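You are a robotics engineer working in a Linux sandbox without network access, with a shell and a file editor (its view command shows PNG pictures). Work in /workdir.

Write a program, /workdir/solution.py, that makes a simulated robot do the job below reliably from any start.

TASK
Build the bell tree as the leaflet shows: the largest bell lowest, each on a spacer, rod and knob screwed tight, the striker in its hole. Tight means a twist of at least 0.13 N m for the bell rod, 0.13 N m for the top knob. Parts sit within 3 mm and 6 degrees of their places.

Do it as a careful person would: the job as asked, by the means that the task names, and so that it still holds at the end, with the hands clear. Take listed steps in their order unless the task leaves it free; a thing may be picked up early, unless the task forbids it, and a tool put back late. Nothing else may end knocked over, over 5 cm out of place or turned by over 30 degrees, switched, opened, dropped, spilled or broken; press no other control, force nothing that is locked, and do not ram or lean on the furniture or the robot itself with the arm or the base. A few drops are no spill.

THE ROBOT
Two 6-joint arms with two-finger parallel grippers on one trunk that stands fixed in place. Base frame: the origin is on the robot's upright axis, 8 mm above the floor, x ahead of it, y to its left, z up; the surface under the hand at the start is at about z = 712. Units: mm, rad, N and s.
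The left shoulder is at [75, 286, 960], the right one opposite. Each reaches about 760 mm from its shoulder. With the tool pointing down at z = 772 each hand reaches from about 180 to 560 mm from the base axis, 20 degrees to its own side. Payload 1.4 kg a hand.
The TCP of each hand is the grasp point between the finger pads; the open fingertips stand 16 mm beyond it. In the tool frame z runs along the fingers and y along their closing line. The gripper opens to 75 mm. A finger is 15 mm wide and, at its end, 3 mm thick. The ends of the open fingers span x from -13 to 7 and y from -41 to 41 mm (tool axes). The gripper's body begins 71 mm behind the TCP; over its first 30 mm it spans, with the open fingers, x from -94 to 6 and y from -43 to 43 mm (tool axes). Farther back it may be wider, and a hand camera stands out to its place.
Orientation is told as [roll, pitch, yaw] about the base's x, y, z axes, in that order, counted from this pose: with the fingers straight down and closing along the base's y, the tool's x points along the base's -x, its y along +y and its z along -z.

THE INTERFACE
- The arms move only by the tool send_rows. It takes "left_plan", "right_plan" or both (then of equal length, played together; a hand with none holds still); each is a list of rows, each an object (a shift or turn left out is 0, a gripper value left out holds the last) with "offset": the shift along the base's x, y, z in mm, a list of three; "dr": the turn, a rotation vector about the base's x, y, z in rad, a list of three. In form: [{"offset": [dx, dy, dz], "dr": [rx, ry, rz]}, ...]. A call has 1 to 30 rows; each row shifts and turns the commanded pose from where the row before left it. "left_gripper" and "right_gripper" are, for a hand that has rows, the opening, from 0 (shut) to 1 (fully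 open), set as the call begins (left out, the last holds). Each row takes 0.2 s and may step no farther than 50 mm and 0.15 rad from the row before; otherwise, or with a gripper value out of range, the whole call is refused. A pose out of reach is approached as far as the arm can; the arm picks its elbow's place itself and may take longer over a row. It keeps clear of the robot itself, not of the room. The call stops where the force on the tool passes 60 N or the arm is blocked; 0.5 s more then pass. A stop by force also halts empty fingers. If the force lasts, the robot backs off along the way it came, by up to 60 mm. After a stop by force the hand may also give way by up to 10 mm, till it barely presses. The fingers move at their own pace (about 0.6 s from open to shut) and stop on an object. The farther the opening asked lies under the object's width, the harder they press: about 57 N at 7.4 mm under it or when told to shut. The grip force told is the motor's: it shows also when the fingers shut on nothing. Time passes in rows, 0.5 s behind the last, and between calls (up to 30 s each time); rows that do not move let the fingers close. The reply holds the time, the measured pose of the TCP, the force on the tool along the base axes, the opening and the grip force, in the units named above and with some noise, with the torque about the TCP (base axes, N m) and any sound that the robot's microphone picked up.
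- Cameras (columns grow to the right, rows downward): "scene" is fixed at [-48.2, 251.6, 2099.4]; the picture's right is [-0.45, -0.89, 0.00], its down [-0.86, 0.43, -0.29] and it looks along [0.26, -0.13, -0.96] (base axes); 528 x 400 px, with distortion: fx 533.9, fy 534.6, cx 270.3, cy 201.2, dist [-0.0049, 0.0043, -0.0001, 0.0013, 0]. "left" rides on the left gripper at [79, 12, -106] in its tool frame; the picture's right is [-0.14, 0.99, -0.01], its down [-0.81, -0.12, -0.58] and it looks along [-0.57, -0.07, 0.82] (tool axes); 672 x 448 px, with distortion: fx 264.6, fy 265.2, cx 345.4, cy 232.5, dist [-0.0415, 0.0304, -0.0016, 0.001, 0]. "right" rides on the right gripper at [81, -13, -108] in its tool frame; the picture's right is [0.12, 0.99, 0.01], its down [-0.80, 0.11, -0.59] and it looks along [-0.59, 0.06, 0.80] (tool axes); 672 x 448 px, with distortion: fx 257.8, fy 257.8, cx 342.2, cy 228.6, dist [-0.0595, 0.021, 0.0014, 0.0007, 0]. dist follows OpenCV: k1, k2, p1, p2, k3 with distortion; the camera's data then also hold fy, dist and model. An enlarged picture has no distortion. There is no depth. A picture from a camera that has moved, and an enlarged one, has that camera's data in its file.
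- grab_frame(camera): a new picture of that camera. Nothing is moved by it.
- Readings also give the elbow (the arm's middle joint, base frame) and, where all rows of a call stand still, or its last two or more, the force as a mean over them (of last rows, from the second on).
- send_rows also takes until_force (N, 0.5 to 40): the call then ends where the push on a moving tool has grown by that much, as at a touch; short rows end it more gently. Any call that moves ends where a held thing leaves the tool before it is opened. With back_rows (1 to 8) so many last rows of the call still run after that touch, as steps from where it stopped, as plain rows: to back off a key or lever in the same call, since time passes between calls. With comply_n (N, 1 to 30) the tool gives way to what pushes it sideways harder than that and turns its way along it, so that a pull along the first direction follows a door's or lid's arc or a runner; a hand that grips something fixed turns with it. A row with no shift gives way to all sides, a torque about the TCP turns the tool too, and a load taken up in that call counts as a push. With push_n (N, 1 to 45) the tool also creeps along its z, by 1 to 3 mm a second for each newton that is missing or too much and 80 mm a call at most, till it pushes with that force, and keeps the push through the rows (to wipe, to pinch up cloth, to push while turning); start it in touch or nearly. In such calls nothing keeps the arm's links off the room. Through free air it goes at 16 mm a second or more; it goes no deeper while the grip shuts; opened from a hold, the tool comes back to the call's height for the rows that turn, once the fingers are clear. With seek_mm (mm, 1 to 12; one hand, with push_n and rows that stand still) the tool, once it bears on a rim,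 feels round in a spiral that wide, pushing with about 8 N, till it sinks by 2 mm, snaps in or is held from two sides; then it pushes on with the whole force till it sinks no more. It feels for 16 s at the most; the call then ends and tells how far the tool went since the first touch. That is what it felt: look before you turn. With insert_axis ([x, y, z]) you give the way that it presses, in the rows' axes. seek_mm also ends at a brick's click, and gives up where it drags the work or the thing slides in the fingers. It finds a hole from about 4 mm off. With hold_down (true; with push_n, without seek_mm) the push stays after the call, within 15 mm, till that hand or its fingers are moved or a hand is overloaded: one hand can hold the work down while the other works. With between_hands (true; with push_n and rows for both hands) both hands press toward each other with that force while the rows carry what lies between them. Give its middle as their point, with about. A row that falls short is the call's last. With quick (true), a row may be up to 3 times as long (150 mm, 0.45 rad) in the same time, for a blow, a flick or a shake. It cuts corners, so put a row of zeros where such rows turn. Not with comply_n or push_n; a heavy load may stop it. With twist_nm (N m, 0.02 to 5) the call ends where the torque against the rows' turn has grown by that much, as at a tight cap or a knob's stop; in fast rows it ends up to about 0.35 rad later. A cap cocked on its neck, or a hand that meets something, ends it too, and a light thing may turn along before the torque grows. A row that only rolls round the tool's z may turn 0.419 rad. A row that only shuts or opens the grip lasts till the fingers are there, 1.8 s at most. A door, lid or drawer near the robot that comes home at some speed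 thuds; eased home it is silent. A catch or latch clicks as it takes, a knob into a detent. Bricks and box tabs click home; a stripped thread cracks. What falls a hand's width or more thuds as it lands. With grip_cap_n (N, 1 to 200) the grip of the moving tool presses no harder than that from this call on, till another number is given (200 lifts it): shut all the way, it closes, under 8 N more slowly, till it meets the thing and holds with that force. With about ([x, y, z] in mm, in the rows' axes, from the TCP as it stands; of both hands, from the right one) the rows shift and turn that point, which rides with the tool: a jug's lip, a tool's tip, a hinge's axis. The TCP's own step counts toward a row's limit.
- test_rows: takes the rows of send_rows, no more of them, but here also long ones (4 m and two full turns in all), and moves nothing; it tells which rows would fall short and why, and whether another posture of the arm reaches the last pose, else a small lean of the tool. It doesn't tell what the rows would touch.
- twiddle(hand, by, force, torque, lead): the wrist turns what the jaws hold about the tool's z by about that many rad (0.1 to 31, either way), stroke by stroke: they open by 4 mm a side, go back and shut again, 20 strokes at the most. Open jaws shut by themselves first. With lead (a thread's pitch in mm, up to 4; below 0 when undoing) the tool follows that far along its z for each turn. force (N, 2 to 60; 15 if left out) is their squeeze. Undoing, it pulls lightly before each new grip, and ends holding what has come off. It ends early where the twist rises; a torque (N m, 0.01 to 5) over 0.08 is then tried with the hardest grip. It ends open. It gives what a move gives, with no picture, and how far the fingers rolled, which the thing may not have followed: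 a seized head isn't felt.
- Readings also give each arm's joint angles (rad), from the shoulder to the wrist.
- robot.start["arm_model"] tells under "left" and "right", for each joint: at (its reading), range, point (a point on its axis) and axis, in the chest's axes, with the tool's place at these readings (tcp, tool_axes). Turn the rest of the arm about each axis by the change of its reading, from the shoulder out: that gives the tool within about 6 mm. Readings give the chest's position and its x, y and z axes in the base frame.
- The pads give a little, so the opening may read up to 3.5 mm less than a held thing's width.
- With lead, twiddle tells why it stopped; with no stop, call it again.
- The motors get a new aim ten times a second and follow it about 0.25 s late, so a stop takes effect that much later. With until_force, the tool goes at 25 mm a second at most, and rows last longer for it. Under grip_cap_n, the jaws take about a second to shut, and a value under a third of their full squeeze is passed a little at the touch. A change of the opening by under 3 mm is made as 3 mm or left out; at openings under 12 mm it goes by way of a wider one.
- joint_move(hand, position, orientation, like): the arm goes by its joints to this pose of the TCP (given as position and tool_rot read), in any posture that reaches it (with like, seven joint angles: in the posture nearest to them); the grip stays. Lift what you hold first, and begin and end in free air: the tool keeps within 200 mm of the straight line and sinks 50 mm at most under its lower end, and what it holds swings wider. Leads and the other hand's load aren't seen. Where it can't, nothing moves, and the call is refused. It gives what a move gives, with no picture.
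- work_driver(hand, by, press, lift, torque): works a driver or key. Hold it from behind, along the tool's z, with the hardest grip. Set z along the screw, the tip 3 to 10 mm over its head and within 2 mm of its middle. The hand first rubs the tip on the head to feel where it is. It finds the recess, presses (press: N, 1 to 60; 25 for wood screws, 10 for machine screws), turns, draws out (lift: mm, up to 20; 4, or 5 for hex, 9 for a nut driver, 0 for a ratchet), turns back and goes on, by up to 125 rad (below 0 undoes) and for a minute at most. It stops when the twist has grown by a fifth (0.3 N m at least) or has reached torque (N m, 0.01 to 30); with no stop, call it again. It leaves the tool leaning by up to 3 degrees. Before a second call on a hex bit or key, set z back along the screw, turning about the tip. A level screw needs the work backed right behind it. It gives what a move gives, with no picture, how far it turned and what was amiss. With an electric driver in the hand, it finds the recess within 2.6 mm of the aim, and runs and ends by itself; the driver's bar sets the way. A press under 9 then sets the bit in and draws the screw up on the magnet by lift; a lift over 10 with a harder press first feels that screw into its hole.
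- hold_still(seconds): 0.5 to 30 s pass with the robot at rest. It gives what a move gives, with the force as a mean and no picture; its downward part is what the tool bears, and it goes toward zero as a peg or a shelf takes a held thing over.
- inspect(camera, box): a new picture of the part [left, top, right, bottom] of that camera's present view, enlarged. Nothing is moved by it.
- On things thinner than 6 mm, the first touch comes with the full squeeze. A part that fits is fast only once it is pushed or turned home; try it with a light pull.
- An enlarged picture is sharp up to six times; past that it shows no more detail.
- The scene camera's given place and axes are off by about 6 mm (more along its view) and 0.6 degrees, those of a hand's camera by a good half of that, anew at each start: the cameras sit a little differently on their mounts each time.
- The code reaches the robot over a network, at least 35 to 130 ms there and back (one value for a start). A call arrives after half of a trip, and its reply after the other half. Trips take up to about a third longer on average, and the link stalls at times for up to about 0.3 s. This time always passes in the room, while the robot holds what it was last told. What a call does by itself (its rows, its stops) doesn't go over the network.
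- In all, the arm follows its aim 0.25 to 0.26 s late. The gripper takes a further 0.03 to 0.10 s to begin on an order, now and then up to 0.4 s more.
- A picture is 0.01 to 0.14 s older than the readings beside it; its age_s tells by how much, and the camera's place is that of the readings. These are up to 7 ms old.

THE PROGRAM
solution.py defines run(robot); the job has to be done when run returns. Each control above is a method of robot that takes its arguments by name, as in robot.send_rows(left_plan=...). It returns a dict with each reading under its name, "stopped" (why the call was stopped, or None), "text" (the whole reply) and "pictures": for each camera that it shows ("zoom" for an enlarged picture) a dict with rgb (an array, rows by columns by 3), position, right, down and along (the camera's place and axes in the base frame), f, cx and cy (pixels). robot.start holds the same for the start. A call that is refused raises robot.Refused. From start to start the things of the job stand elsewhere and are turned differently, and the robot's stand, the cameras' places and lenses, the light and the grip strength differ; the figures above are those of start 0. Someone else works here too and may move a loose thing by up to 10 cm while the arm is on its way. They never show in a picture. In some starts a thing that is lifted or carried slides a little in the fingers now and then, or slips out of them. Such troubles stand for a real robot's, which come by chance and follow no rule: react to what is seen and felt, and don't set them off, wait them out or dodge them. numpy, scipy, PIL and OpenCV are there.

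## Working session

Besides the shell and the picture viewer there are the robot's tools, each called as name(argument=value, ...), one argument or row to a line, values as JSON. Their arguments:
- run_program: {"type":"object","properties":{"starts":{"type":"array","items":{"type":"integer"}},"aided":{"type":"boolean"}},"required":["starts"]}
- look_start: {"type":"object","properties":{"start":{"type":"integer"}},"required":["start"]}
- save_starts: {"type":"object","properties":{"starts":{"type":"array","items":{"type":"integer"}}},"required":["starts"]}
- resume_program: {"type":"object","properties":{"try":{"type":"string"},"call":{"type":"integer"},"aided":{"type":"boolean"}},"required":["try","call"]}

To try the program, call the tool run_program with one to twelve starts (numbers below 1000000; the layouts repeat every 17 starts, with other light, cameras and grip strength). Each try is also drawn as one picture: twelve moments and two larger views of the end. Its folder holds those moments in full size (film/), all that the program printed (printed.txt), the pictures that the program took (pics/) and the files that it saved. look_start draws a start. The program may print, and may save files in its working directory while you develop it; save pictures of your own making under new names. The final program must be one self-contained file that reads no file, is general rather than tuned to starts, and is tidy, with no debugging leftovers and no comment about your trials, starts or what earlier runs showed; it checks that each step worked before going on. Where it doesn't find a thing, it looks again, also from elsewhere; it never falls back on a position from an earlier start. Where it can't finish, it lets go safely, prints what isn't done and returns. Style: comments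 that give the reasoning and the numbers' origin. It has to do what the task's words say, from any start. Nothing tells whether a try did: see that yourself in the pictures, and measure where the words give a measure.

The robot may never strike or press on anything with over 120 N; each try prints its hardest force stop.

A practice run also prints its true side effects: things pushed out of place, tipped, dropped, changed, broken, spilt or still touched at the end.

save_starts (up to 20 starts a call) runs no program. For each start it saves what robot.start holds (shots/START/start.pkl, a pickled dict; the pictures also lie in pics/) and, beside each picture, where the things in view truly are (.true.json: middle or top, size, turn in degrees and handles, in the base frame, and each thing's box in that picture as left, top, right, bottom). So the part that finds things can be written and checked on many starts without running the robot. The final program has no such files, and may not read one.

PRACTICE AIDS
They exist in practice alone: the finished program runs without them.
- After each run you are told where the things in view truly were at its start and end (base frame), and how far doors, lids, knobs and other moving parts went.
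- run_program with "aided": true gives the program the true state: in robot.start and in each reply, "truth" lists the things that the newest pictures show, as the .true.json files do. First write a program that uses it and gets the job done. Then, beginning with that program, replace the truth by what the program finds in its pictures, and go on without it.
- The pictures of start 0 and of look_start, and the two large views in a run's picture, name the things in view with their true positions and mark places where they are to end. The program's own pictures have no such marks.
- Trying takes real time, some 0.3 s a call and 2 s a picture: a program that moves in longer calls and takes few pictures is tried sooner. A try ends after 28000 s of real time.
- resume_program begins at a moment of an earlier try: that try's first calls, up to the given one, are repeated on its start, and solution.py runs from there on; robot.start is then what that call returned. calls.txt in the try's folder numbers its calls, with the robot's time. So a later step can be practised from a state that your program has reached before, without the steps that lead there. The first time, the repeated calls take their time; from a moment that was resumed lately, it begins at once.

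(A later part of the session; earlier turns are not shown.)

```bash
cd /workdir && sed -n 140,349p src/d_shape.py; cat src/e_survey.py; awk 'length>125{print FILENAME":"FNR": "length}' src/*.py
```

```text
        radius = np.sqrt(np.maximum(np.einsum("...i,...i", offset, offset) - height * height, 0))
        return self.scale * self.shape.distance(radius, height)

    def edges(self, view, others=()):
        """Points on the edges that a picture should show, with their normals in the picture and their roughness."""
        eye = (view.place - self.foot) / self.scale
        across = unit(np.cross(self.axis, eye) + 1e-9)
        axes = np.array([np.cross(across, self.axis), across, self.axis])
        rows = self.shape.edges(*(axes @ eye)[::2])
        points, tangents = self.foot + self.scale * rows[:, :3] @ axes, rows[:, 3:6] @ axes
        pixels = view.project(points)
        normals = unit(view.project(points + 0.1 * tangents) - pixels)[:, ::-1] * [1, -1]
        toward, far = unit(view.place - points)[:, None], norm(view.place - points)[:, None]
        sight = points[:, None] + toward * np.geomspace(0.5, 70, 60)[:, None]
        shown = view.inside(pixels, 4) & (self.distance(sight).min(1) > -0.16)
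        for other in others:
            if getattr(other, "hand", None) != view.hand:
                shown &= other.distance(sight).min(1) > 0.6
        near_hand = view.place - toward * np.minimum(np.arange(40, 170, 2.5), far - 2)[..., None]
        shown &= ~within_gripper((near_hand - view.tool[:3, 3]) @ view.tool[:3, :3], view.opening).any(1)
        return points[shown], normals[shown], rows[shown, 6]


def within_gripper(points, opening):
    """Whether points in tool axes lie in a finger, with a little to spare, or in the gripper's body."""
    x, y, z = points[..., 0], np.abs(points[..., 1]) - opening / 2, points[..., 2]
    levels, backs, thicknesses = np.array(FINGER_SECTIONS[::-1], float).T
    flank = (x < FINGER_FRONT + 1) & (x > np.interp(z, levels, backs) - 1) & (z < levels[-1] + 1)
    return flank & (((y > -0.2) & (y < np.interp(z, levels, thicknesses) + 1.5)) | (z < -56))


# ------------------------------------------------ fitting shapes to pictures

DIRECTIONS = 12


@functools.lru_cache(6)
def edge_map(view, factor):
    """For each of some directions, how surely an edge runs there, in a picture reduced by this factor."""
    small = cv2.GaussianBlur(cv2.resize(view.tones, None, fx=factor, fy=factor, interpolation=cv2.INTER_AREA),
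                             (0, 0), 0.6)
    gx, gy = (cv2.Scharr(small, cv2.CV_32F, *order, scale=1 / 32) for order in ((1, 0), (0, 1)))
    cos2, sin2 = np.mean(gx * gx - gy * gy, 2), np.mean(2 * gx * gy, 2)
    power = np.hypot(cos2, sin2) + 1e-9
    ridge = (power / cv2.dilate(power, np.ones((3, 3)))) * power / (power + 12 * np.median(power) + 1)
    layers = [ridge * np.maximum((cos2 * np.cos(a) + sin2 * np.sin(a)) / power, 0) ** 5
              for a in 2 * np.pi * np.arange(DIRECTIONS) / DIRECTIONS]
    return np.array([cv2.GaussianBlur(cv2.dilate(np.float32(layer), np.ones((3, 3))), (0, 0), 0.7) for layer in layers])


def search(guesses, views, middle, reach, rise, others=(), grain=0.5):
    """Shift each guess by up to reach sideways and rise up or down to where its edges suit best. Best first.
    With one picture the shifts go across the line of sight only."""
    step = max(1.5 * grain, reach / 16)
    shifts = np.stack(np.meshgrid(*[step * np.arange(-(span // step), span // step + 1)
                                    for span in (reach, reach, rise * (len(views) > 1))]), -1).reshape(-1, 3)
    if len(views) == 1:
        shifts = shifts @ turn_onto(views[0].place - middle, UP)
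    slack = np.ones((2 * int(step / grain / 2 + 0.3) + 1,) * 2)
    maps = []
    for view in views:
        factor = np.clip(np.round(56 / (grain * view.pixels_per_mm(middle))), 4, 56) / 56
        layers = edge_map(view, factor)
        moves = np.int32(np.round(factor * (view.project(middle + shifts) - view.project(middle))))
        window = np.abs(moves).max()
        maps.append((factor, np.pad(layers, [(0, 0)] + [(window, window + 1)] * 2), 2 * window + 1, moves + window))
    found = []
    for guess in guesses:
        total, count = np.zeros(len(shifts)), 30       # the 30 keep a guess with few edges from winning by chance
        for view, (factor, layers, size, moves) in zip(views, maps):
            points, normals, _ = guess.edges(view, others)
            pixels = np.int32((view.project(points) + 0.5) * factor)
            direction = np.int32(np.round(np.arctan2(normals[:, 1], normals[:, 0]) / np.pi * DIRECTIONS)) % DIRECTIONS
            score = np.zeros((size, size), np.float32)
            for (u, v), d in zip(pixels, direction):
                score += layers[d, v:v + size, u:u + size]
            total += (0.3 * score + 0.7 * cv2.dilate(score, slack))[moves[:, 1], moves[:, 0]]
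            count += len(points)
        found.append(guess.carried(pose(place=shifts[total.argmax()])))
        found[-1].match = total.max() / count
    return sorted(found, key=lambda thing: -thing.match)


def edge_offsets(view, pixels, normals, reach):
    """For each pixel, how far along its normal the nearest clear edge lies, and how clear it is (0 to 1)."""
    span = int(np.ceil(2 * reach.max())) + 3
    along = np.arange(-span, span + 1)
    lines = pixels[:, None] + along[:, None] * normals[:, None]
    aside = 1.5 * normals[:, None, ::-1] * [1, -1]
    tones = np.array([sample(view.tones, lines + k * aside) for k in (-2, -1, 0, 1, 2)])
    slope = norm(ndimage.gaussian_filter1d(tones.mean(0), 1.1, axis=1, order=1, mode="nearest"))
    askew = norm(ndimage.gaussian_filter1d(tones[3:].mean(0) - tones[:2].mean(0), 1.1, axis=1)) / 4.5
    before, here, after = slope[:, :-2], slope[:, 1:-1], slope[:, 2:]
    clear = (here >= before) * (here > after) * here ** 4 / (here ** 4 + view.noise ** 4 + (2 * askew[:, 1:-1]) ** 4)
    rows = np.arange(len(pixels))
    best = (clear * here ** 0.3 * np.exp(-0.5 * (along[1:-1] / reach[:, None]) ** 2)).argmax(1)
    before, here, after = before[rows, best], here[rows, best], after[rows, best]
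    fine = np.clip(0.5 * (after - before) / (2 * here - before - after + 1e-6), -0.5, 0.5)
    return along[1:-1][best] + fine, clear[rows, best]


VIEW_SCATTER = 0.7      # mm by which a picture may be off against the next, after the calibration


def refine(thing, views, expected, spreads, others=(), pivot=None):
    """Fit a thing's edges to the pictures. spreads tell how far it may be from `expected`: sideways and in
    height (both at the pivot, a height along its axis), in tilt and in scale."""
    pivot = thing.height / 2 if pivot is None else pivot
    scatter = VIEW_SCATTER if len(views) > 1 else 1e-3
    spreads = np.r_[np.array(spreads, float)[[0, 0, 1, 2, 2, 2, 3]], [scatter] * 2 * len(views)]
    drifts, centre = np.zeros((len(views), 2)), thing.foot + pivot * thing.axis
    for k, view in enumerate(views if len(views) > 1 else ()):
        alone = centre + search([thing], [view], centre, 3, 0, others)[0].foot - thing.foot
        drifts[k] = (view.project(alone) - view.project(centre)) / view.pixels_per_mm(centre)
    for slack in (0.8, 0.6, 0.4, 0.25, 0.15, 0.1, 0.05):
        centre = thing.foot + pivot * thing.axis
        state = np.r_[centre - expected.foot - pivot * expected.axis, np.cross(expected.axis, thing.axis),
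                      thing.scale / expected.scale - 1, drifts.ravel()]
        matrix, pull, hits = np.diag(spreads ** -2.0), -state / spreads ** 2, [np.zeros(10)]
        for k, view in enumerate(views):
            points, normals, rough = thing.edges(view, others)
            if len(points) < 8:
                continue
            pixels, size = view.project(points), view.pixels_per_mm(points)
            tolerance = (slack + 1.5 * rough) * size + 0.6
            miss, clear = edge_offsets(view, pixels + drifts[k] * size[:, None], normals, tolerance)
            by_shift = np.stack([np.sum((view.project(points + 0.01 * e) - pixels) * normals, 1) / 0.01
                                 for e in np.eye(3)], 1)
            slopes = np.zeros((len(points), len(state)))
            slopes[:, :7] = np.column_stack([by_shift, np.cross(points - centre, by_shift),
                                             np.sum((points - centre) * by_shift, 1)])
            slopes[:, 7 + 2 * k:9 + 2 * k] = normals * size[:, None]
            hits.append(clear / (1 + (miss / tolerance) ** 4))
            # Neighbouring points share their errors: a picture counts as 40 measurements at the most.
            weight = hits[-1] * min(0.3, 40 / len(points)) / (rough * size + 0.25) ** 2
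            matrix += slopes.T @ (weight[:, None] * slopes)
            pull += slopes.T @ (weight * miss)
        step = np.linalg.solve(matrix, pull)
        axis, growth = turn(step[3:6]) @ thing.axis, 1 + step[6]
        thing = Thing(thing.shape, centre + step[:3] - pivot * growth * axis, axis, thing.scale * growth)
        thing.match, thing.doubt = np.concatenate(hits).mean(), inverse(matrix)[:3, :3]
        drifts += step[7:].reshape(-1, 2)
    return thing


GOOD_MATCH = 0.55       # share of a shape's edges that has to show; a wrong shape or place gets up to about 0.4
FAIR_MATCH = 0.47       # enough where the place is known to a few millimetres
SURE_MATCH = 0.74       # beyond what a shape gets that is only partly right


def ring_of_axes(slope, count):
    around = 2 * np.pi * np.arange(count) / count
    return list(np.column_stack([np.sin(slope) * np.cos(around), np.sin(slope) * np.sin(around), [np.cos(slope)] * count]))


def other_ways_to_lie(shape):
    """A bell leans on the mat's edge or lies on its back; the rest lie on their sides or stand on their heads."""
    if shape in BELLS:
        return ring_of_axes(0.2, 7) + ring_of_axes(0.4, 13) + ring_of_axes(0.6, 18) + [-UP] + ring_of_axes(2.88, 8)
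    level = ring_of_axes(np.pi / 2, 32)
    return {SPACER: level[:16], KNOB: level + [-UP], HOLDER: []}.get(shape, ring_of_axes(np.pi / 2, 64))


def right_colour(thing, views):
    """Knob, holder, the rod's foot and a lying spacer are much alike in their edges. Against the mat or the table,
    the logarithm of red over blue is about 0.1 for the black knob, 0.6 for wood and 1.2 for brass."""
    spots = thing.at(10) + box_corners(*[range(-4, 5, 2)] * 3)
    ratios = [(np.median(sample(view.rgb, view.project(spots)[None]), (0, 1)) + 4) / (np.median(view.rgb, (0, 1)) + 4)
              for view in views]
    limits = {KNOB: (-9, 0.3), HOLDER: (0.25, 0.9), ROD: (0.7, 9), SPACER: (0.25 if thing.lying else -9, 9)}
    low, high = limits.get(thing.shape, (-9, 9))
    return low < np.mean(np.log(ratios) @ [1, 0, -1]) < high


def identify(middle, radius, views, shapes, scale, scale_spread, others=()):
    """The shape and pose that suit the close-ups of a lump best, if any does."""
    shapes = [shape for shape in shapes if views and radius - 7 < shape.radius < radius + 14]
    best = None
    # A standing striker is found by its holder, a fallen one by its handle.
    for axes in (lambda shape: [UP] * (shape is not STRIKER), other_ways_to_lie):
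        guesses = [Thing(shape, middle - (100 if shape is STRIKER else 10) * axis, axis, scale)
                   for shape in shapes for axis in axes(shape)]
        for guess in search(guesses, views, middle, 15, 20, others)[:4] if guesses else ():
            thing = refine(guess, views, guess, (5, 5, 0.2, scale_spread), others, (middle - guess.foot) @ guess.axis)
            if (best is None or thing.match > best.match) and right_colour(thing, views):
                best = thing
        if best is not None and best.shape in BELLS and 0.35 < best.match < SURE_MATCH:
            # All bells have the same top, which alone gives a fair match: try every size under it.
            sizes = [Thing(shape, best.foot, best.axis, best.scale) for shape in BELLS]
            best = max((refine(size, views, size, (5, 5, 0.2, scale_spread), others) for size in sizes), key=lambda fit: fit.match)
        if best is not None and best.match > SURE_MATCH:
            break
    return best if best is not None and best.match > GOOD_MATCH else None


def best_fit(thing, views, reach, lean, pivot, others=()):
    """Search around a thing's expected pose, then refine the most promising finds. It may be off by up to reach
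    at the pivot (a height on its axis), and by about `lean` in its direction."""
    centre = thing.at(pivot)
    # Directions are tried in steps that move its ends by about a millimetre.
    step = max(1.2 / max(thing.height / 2, thing.radius), lean / 2.5)
    axes = [UP] + [axis for k in range(1, int(1.5 * lean / step) + 1) for axis in ring_of_axes(k * step, 6 * k)]
    axes = np.array(axes) @ turn_onto(UP, thing.axis).T
    depths = [0] if len(views) > 1 else [0, -3, 3]      # one picture tells the depth only by size
    guesses = [Thing(thing.shape, centre + depth * unit(centre - views[0].place) - pivot * axis, axis, thing.scale)
               for axis in axes for depth in depths]
    spread = max(2, reach / 4)
    fits = [refine(guess, views, thing, (spread, spread, lean, 1e-4), others, pivot)
            for guess in search(guesses, views, centre, reach, min(reach, 6), others)[:2]]
    return max(fits, key=lambda fit: fit.match)


# ----------------------------------------------------------------- obstacles

class Slab:
    """A block: the pose of its top's middle (y along its length), its half sizes and its depth under the top."""

    def __init__(self, frame, half, depth=100.0):
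        self.frame, self.half, self.depth = frame, np.array(half, float), depth

    @classmethod
    def spanning(cls, xs, ys, zs):
        return cls(pose(place=(np.mean(xs), np.mean(ys), zs[1])), (np.ptp(xs) / 2, np.ptp(ys) / 2), np.ptp(zs))

    @property
    def top(self):
        return self.frame[2, 3]

    def local(self, points):
        return (points - self.frame[:3, 3]) @ self.frame[:3, :3]

    def beyond(self, points):
        """How far points lie outside the rectangle, seen from above (below 0 within it)."""
        return (np.abs(self.local(points)[..., :2]) - self.half).max(-1)

    def distance(self, points):
        x, y, z = np.moveaxis(np.abs(self.local(points) + UP * self.depth / 2) - np.r_[self.half, self.depth / 2], -1, 0)
        outside = np.sqrt(np.maximum(x, 0) ** 2 + np.maximum(y, 0) ** 2 + np.maximum(z, 0) ** 2)
        return outside + np.minimum(np.maximum(np.maximum(x, y), z), 0)


# The robot's own beam under its shoulders, as its cameras show it; on it stand the arms' feet and a mast.
BEAM = Slab.spanning((-100, 162), (-425, 425), (797, 865))
ON_BEAM = [Slab.spanning((-75, -5), (-35, 35), (865, 2000)), *(Slab(pose(place=foot), (42, 42)) for foot in ARM_FOOT.values())]


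class Room:
    """All that the arms have to keep off."""

    NEAR = 70.0     # distances beyond this are of no interest

    def __init__(self):
        self.know_nothing()

    def know_nothing(self):
        """Until the table has been looked at, the arms stay above all that may stand there and well within the walls."""
        self.unknown = [Slab.spanning((380, 900), (-900, 900), (0, 965)), Slab.spanning((0, 900), (-900, 900), (0, 860))]
        self.walls = [Slab.spanning((-500, 900), ys, (0, 2000)) for ys in ((-900, -485), (620, 900))]
        self.table = self.mat = self.base = self.battens = self.leaflet = None
        self.beam, self.things = BEAM, []

    def distance(self, points, ignore=()):
        gaps = np.full(len(points), self.NEAR)
        for slab in (self.beam, *ON_BEAM, self.table, self.mat, self.base, self.battens, self.leaflet, *self.walls, *self.unknown):
            if slab is not None and slab not in ignore:
                gaps = np.minimum(gaps, slab.distance(points))
        things = [thing for thing in self.things if thing not in ignore]
        for thing, apart in zip(things, cdist(np.reshape([thing.middle for thing in things], (-1, 3)), points)):
            near = np.nonzero(apart < np.hypot(thing.radius, thing.height / 2) + gaps)[0]
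            if len(near):
                gaps[near] = np.minimum(gaps[near], thing.distance(points[near]))
        return gaps


# ------------------------------------------------------- survey of the table
# Each picture is sorted by colour into mat, table and things. A spot holds a thing if nearly all the pictures that
# show it agree, which drops the leaflet's drawings, the floor and the arms.

TABLE_HEIGHT, MAT_THICKNESS = 712.0, 14.0


def colour_masks(views):
    """For each picture of one camera, masks of the green mat and of what is neither mat nor table."""
    logs = [np.log(cv2.GaussianBlur(view.rgb.astype(np.float32), (0, 0), 0.8) + 8) for view in views]
    upper = np.vstack([log[:len(log) // 2:4, ::4].reshape(-1, 3) for log in logs])     # the half that looks down
    upper = upper[upper.max(1) < np.log(258)]
    white = np.median(upper[upper.sum(1) > np.percentile(upper.sum(1), 85)] @ (np.eye(3) - 1 / 3), axis=0)
    greens = (upper - white) @ [-1, 1, 0]
    mat_green = np.median(greens[greens > 0.6 * np.percentile(greens, 96)])
    masks = []
    for log in logs:
        greenish, yellowish, light = (log - white) @ [-1, 1, 0], (log - white) @ [0.5, 0.5, -1], log.mean(2)
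        ground = cv2.medianBlur((40 * light).astype(np.uint8), 91) / 40
        coloured = (greenish < -0.13) | (greenish > 2 * mat_green + 0.05) | (yellowish > 0.27) | (yellowish < -0.17)
        mat = ~coloured & (greenish > 0.55 * mat_green)
        masks.append((mat, coloured | (light < ground - np.where(mat, 0.75, 0.3))))
    return masks


def agreement(views, masks, area, cell):
    """A grid of points on a slab's top, and for each the share of the pictures whose mask covers it."""
    # The projection is smooth: it is worked out for every eighth cell and interpolated between them.
    axes = [8 * cell * np.arange(-count, count + 1) for count in np.ceil(area.half / (8 * cell))]
    points = apply(area.frame, np.stack(np.meshgrid(*axes, [0], indexing="ij"), -1)[:, :, 0])

    def fine(values):
        return cv2.resize(values.astype(np.float32), None, fx=8, fy=8)[4:-4, 4:-4]

    votes = 0
    for view, mask in zip(views, masks):
        free = ~gripper_mask(view, 2)
        free[[0, -1]] = free[:, [0, -1]] = False
        steepness = unit(view.place - points)[..., 2] ** 3      # flat views show a thing's neighbours over it
        votes += sample(np.float32(np.dstack([mask & free, free])), fine(view.project(points))) * fine(steepness)[..., None]
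    return fine(points).astype(float), votes[..., 0] / np.maximum(votes[..., 1], 0.6)


def mat_slab(views, masks, heights):
    """The largest green patch, at the height where the pictures agree best on its outline."""
    found = []
    for z in heights:
        points, share = agreement(views, masks, Slab.spanning((100, 750), (-550, 650), (0, z)), 3)
        patch = cv2.morphologyEx(np.uint8(share > 0.5), cv2.MORPH_OPEN, np.ones((7, 7)))
        for outline in cv2.findContours(patch, cv2.RETR_EXTERNAL, cv2.CHAIN_APPROX_NONE)[0]:
            column, row = outline[:, 0].T
            if len(row) > 400:
                found.append((np.hypot(*np.gradient(share))[row, column].mean(), z, points[row, column, :2]))
    if not found:
        raise Trouble("the mat is not in the pictures")
    _, z, outline = max(found, key=lambda item: item[0])
    middle, size, degrees = cv2.minAreaRect(np.float32(outline))
    yaw = (np.radians(degrees + 90 * (size[0] > size[1])) + np.pi / 2) % np.pi - np.pi / 2
    return Slab(pose(turn(UP * yaw), (*middle, z)), np.sort(size) / 2)


def base_middle(views, masks, mat):
    """The wooden base is by far the largest thing on the mat, and lies square to it."""
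    points, share = agreement(views, masks, Slab(shifted(mat.frame, 12 * UP), mat.half), 2)
    cover = cv2.GaussianBlur(cv2.blur(share, (85, 53)), (0, 0), 3)
    return points.reshape(-1, 3)[cover.argmax()]


def lumps(views, masks, room):
    """Middles and rough radii of what lies on the mat and on the table around it."""
    found = []
    for height in (8, 8 - MAT_THICKNESS):
        points, share = agreement(views, masks, Slab(shifted(room.mat.frame, height * UP), room.mat.half + 190), 2)
        local = room.leaflet.local(points)
        allowed = (local[..., 2] > 5) | (np.abs(local[..., 1]) > room.leaflet.half[1] - 25)
        allowed &= (room.table.beyond(points) < 0) & (room.battens.beyond(points) > 0)
        solid = ndimage.binary_closing(allowed & (cv2.GaussianBlur(share, (0, 0), 0.7) > 0.58), iterations=2)
        depth = 2 * cv2.distanceTransform(np.uint8(allowed & ndimage.binary_fill_holes(solid)), cv2.DIST_L2, 5)
        smooth = cv2.GaussianBlur(depth, (0, 0), 1.2)
        peaks = (smooth > 2.8) & (smooth == cv2.dilate(smooth, np.ones((5, 5))))
        peaks &= np.sign(height) * room.mat.beyond(points) < 12
        found += zip(points[peaks], depth[peaks])
    kept = []
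    for middle, radius in sorted(found, key=lambda lump: -lump[1]):
        if all(norm((middle - other)[:2]) > size + 8 for other, size in kept):
            kept.append((middle, radius))
    return kept


def beam_slab(views):
    """The calibrated arms may be a centimetre off against the beam. Its front edges show dark against the table."""
    moves = np.array([pose(turn(yaw * UP), (x, 0, 0)) for x in range(-24, 25, 2) for yaw in np.linspace(-0.06, 0.06, 25)])
    edges = apply(BEAM.frame, box_corners(BEAM.half[:1], np.linspace(-380, 380, 20), (0, -BEAM.depth)))
    votes = 0
    for view in views:
        light, free = view.tones.mean(2), np.float32(~gripper_mask(view, 3))
        inner, outer = (view.project(apply(moves, edges + [x, 0, 0])) for x in (-2, 2))
        votes += np.sum(view.inside(inner) * sample(free, inner) * np.tanh((sample(light, outer) - sample(light, inner)) / 20), 1)
    return Slab(moves[votes.argmax()] @ BEAM.frame, BEAM.half, BEAM.depth)


def leaflet_slab(points, mat):
    """The leaflet leans behind the mat. Nearly all the spots of the calibration are on its print."""
    points = points[(points[:, 2] > mat.top + 15) & (np.abs(mat.local(points)[:, 0] - 300) < 200)]
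    on_it = norm(points - np.median(points, axis=0)) < 250
    for tolerance in (40, 20, 10, 5, 5):
        middle = points[on_it].mean(0)
        normal = np.linalg.svd(points[on_it] - middle, full_matrices=False)[2][2]
        on_it = (np.abs((points - middle) @ normal) < tolerance) & (norm(points - middle) < 350)
    normal *= -np.sign(normal[0])
    along = unit(np.cross(normal, UP))
    axes = np.column_stack([np.cross(along, normal), along, normal])
    local = (points[on_it] - middle) @ axes
    return Slab(pose(axes, middle + axes @ ((local.min(0) + local.max(0)) / 2 * [1, 1, 0])), np.ptp(local, axis=0)[:2] / 2 + 40)
src/d_shape.py:329: 131
src/e_survey.py:34: 127
src/e_survey.py:54: 131
src/e_survey.py:162: 130
src/e_survey.py:178: 128
src/f_arm.py:78: 131
src/f_arm.py:89: 131
src/f_arm.py:95: 129
src/f_arm.py:132: 126
src/f_arm.py:244: 127
src/f_arm.py:265: 135
src/g_find.py:177: 129
src/g_find.py:204: 137
src/h_hands.py:108: 127
src/h_hands.py:242: 131
src/i_build.py:66: 131
```

```bash
cd /workdir && grep -n "bare_foot" src/h_hands.py | head -2; awk 'length>120{print FILENAME":"FNR":"$0}' src/*.py
```

```text
40:    bare_foot = {SPACER: 6.0, KNOB: 4.0}
42:        return kept_off(tool, thing.upward, bare_foot.get(thing.shape, 1.5))
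src/b_view.py:11:        self.centre = np.array([picture["cx"], picture["cy"]]) - 0.5      # cx and cy count from the first pixel's corner
src/c_calib.py:8:FINGER_END = np.array([6.3, 1.6, 14.8])     # middle of the last 1.5 mm of a finger as its camera sees it; y from the pad
src/d_shape.py:63:SPACER = Shape("spacer", (4.52, 1.03, CRISP), (5.5, 0, CRISP), (7.8, 0, CRISP), (7.8, 19.35, CRISP), (5.5, 19.35, CRISP),
src/d_shape.py:132:        return self.foot @ direction + self.scale * (self.shape.outline @ [-np.sqrt(max(1 - along ** 2, 0)), along]).min()
src/d_shape.py:292:    return list(np.column_stack([np.sin(slope) * np.cos(around), np.sin(slope) * np.sin(around), [np.cos(slope)] * count]))
src/d_shape.py:329:            best = max((refine(size, views, size, (5, 5, 0.2, scale_spread), others) for size in sizes), key=lambda fit: fit.match)
src/e_survey.py:27:        x, y, z = np.moveaxis(np.abs(self.local(points) + UP * self.depth / 2) - np.r_[self.half, self.depth / 2], -1, 0)
src/e_survey.py:34:ON_BEAM = [Slab.spanning((-75, -5), (-35, 35), (865, 2000)), *(Slab(pose(place=foot), (42, 42)) for foot in ARM_FOOT.values())]
src/e_survey.py:46:        """Until the table has been looked at, the arms stay above all that may stand there and well within the walls."""
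src/e_survey.py:47:        self.unknown = [Slab.spanning((380, 900), (-900, 900), (0, 965)), Slab.spanning((0, 900), (-900, 900), (0, 860))]
src/e_survey.py:54:        for slab in (self.beam, *ON_BEAM, self.table, self.mat, self.base, self.battens, self.leaflet, *self.walls, *self.unknown):
src/e_survey.py:104:        votes += sample(np.float32(np.dstack([mask & free, free])), fine(view.project(points))) * fine(steepness)[..., None]
src/e_survey.py:156:    moves = np.array([pose(turn(yaw * UP), (x, 0, 0)) for x in range(-24, 25, 2) for yaw in np.linspace(-0.06, 0.06, 25)])
src/e_survey.py:162:        votes += np.sum(view.inside(inner) * sample(free, inner) * np.tanh((sample(light, outer) - sample(light, inner)) / 20), 1)
src/e_survey.py:178:    return Slab(pose(axes, middle + axes @ ((local.min(0) + local.max(0)) / 2 * [1, 1, 0])), np.ptp(local, axis=0)[:2] / 2 + 40)
src/f_arm.py:75:        steps = [step for before, aim in zip([self.aim] + aims, aims) for step in straight(before, aim, ROW_SHIFT, ROW_TURN)]
src/f_arm.py:78:            rows = [{"offset": (step[:3, 3] - before[:3, 3]).tolist(), "dr": turn_vector(step[:3, :3] @ before[:3, :3].T).tolist()}
src/f_arm.py:89:                raise (Trouble if reply["stopped"] else OutOfReach)(f"the {self.hand} arm stopped: {reply['stopped'] or short[0]}")
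src/f_arm.py:95:        rows = [(*middle, CAMERA_BALL_RADIUS) for middle in (*camera, *np.linspace(camera.mean(0), (-13, 0, -120), STALK_BALLS))]
src/f_arm.py:104:        return middles if as_read else apply(self.model.foot(), middles), np.r_[rows[:, 3], [LINK_RADIUS] * links.shape[1]]
src/f_arm.py:132:        gaps, radii = self.gaps(joints, opening, None, self.other.bulk(self.other.model.read_joints(self.other.rest)), ignore)
src/f_arm.py:159:                                     if np.allclose(free_part(corners[way[-1]], corners[k])[-1], corners[k])), way[-1] + 1))
src/f_arm.py:197:        """The joints are springs: by this much their aims lead where a point of the tool exerts a force and a moment."""
src/f_arm.py:244:        around = view.project(points[:, None] + margin * np.vstack([np.eye(3), -np.eye(3), unit(box_corners(*[(-1, 1)] * 3))]))
src/f_arm.py:254:        return np.where(within_gripper(local, self.opening) | within_gripper(local - [0, 0, 2], self.opening + 2), -1, 1)
src/f_arm.py:265:                    and self.room.distance(sights, self.room.unknown).min() > 3 and (cdist(sights, middles[0]) - radii).min() > margin)
src/g_find.py:38:            frames[side == k] = models[hand].true_pose(joints[side == k], play[side == k], own) @ models[hand].mount(own)
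src/g_find.py:123:        room.battens = Slab(pose(room.mat.frame[:3, :3], base_middle(views, thing_masks, room.mat)), self.scale * BATTENS)
src/g_find.py:173:            thing.match < (GOOD_MATCH if thing.slender else SURE_MATCH) or not any(explains(thing, spot) for spot in spots))]
src/g_find.py:177:        places = spots + [(thing.at(10), thing.radius) for thing in doubtful if not any(explains(thing, spot) for spot in spots)]
src/g_find.py:185:        return [thing for thing in self.room.things if thing not in self.tree + [self.stud] and shape in (None, thing.shape)]
src/g_find.py:204:        found = [identify(*spot, views, self.missing(), self.scale, 1e-4, self.hiders(spot[0])) for spot, views in zip(spots, close_ups)]
src/g_find.py:266:                    if j == k or (nearest[j] is arm and len(views[j]) < count and norm(toward) < 380 and new_side(j, toward)
src/h_hands.py:93:                total = merit[k] - 0.25 * max((10 if load.shape is STRIKER else 6) - gap, 0)    # the tree rocks at a touch
src/h_hands.py:108:        for (far, arm), way, yaws, tilt in itertools.product(enumerate(self.arms_by_nearness(thing.foot)), ways, sides, TILTS):
src/h_hands.py:198:            if mat.beyond(along).max() < -25 and self.room.distance(along, [mat, self.room.table]).min() > load.radius + 35:
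src/h_hands.py:233:        for reach, lean, enough in ((8, 0.04, GOOD_MATCH if view.hand == arm.hand else FAIR_MATCH), (16, 0.2, GOOD_MATCH)):
src/h_hands.py:242:                now = held if view.hand == arm.hand else expected.carried(turned(pose(), np.cross(expected.axis, held.axis), grip))
src/h_hands.py:308:        forces = np.column_stack([sway * share * np.cos(around), sway * share * np.sin(around), np.full(len(share), -1.5)])
src/i_build.py:66:        arm.send(arm.aims_for(arm.model.read_joints(np.array([turned(tool, a * UP, centre) for a in angles]))), opening, **options)
src/i_build.py:177:        post = self.side_view(arm.other, self.hole.top + np.outer([0, 55], UP), arm.outlook().place, (0.7, 1.2), (280, 420))
src/i_build.py:247:        return [("finding the parts", self.get_ready), ("the rod", self.mount_rod), *rings, ("the knob", self.mount_knob),
```

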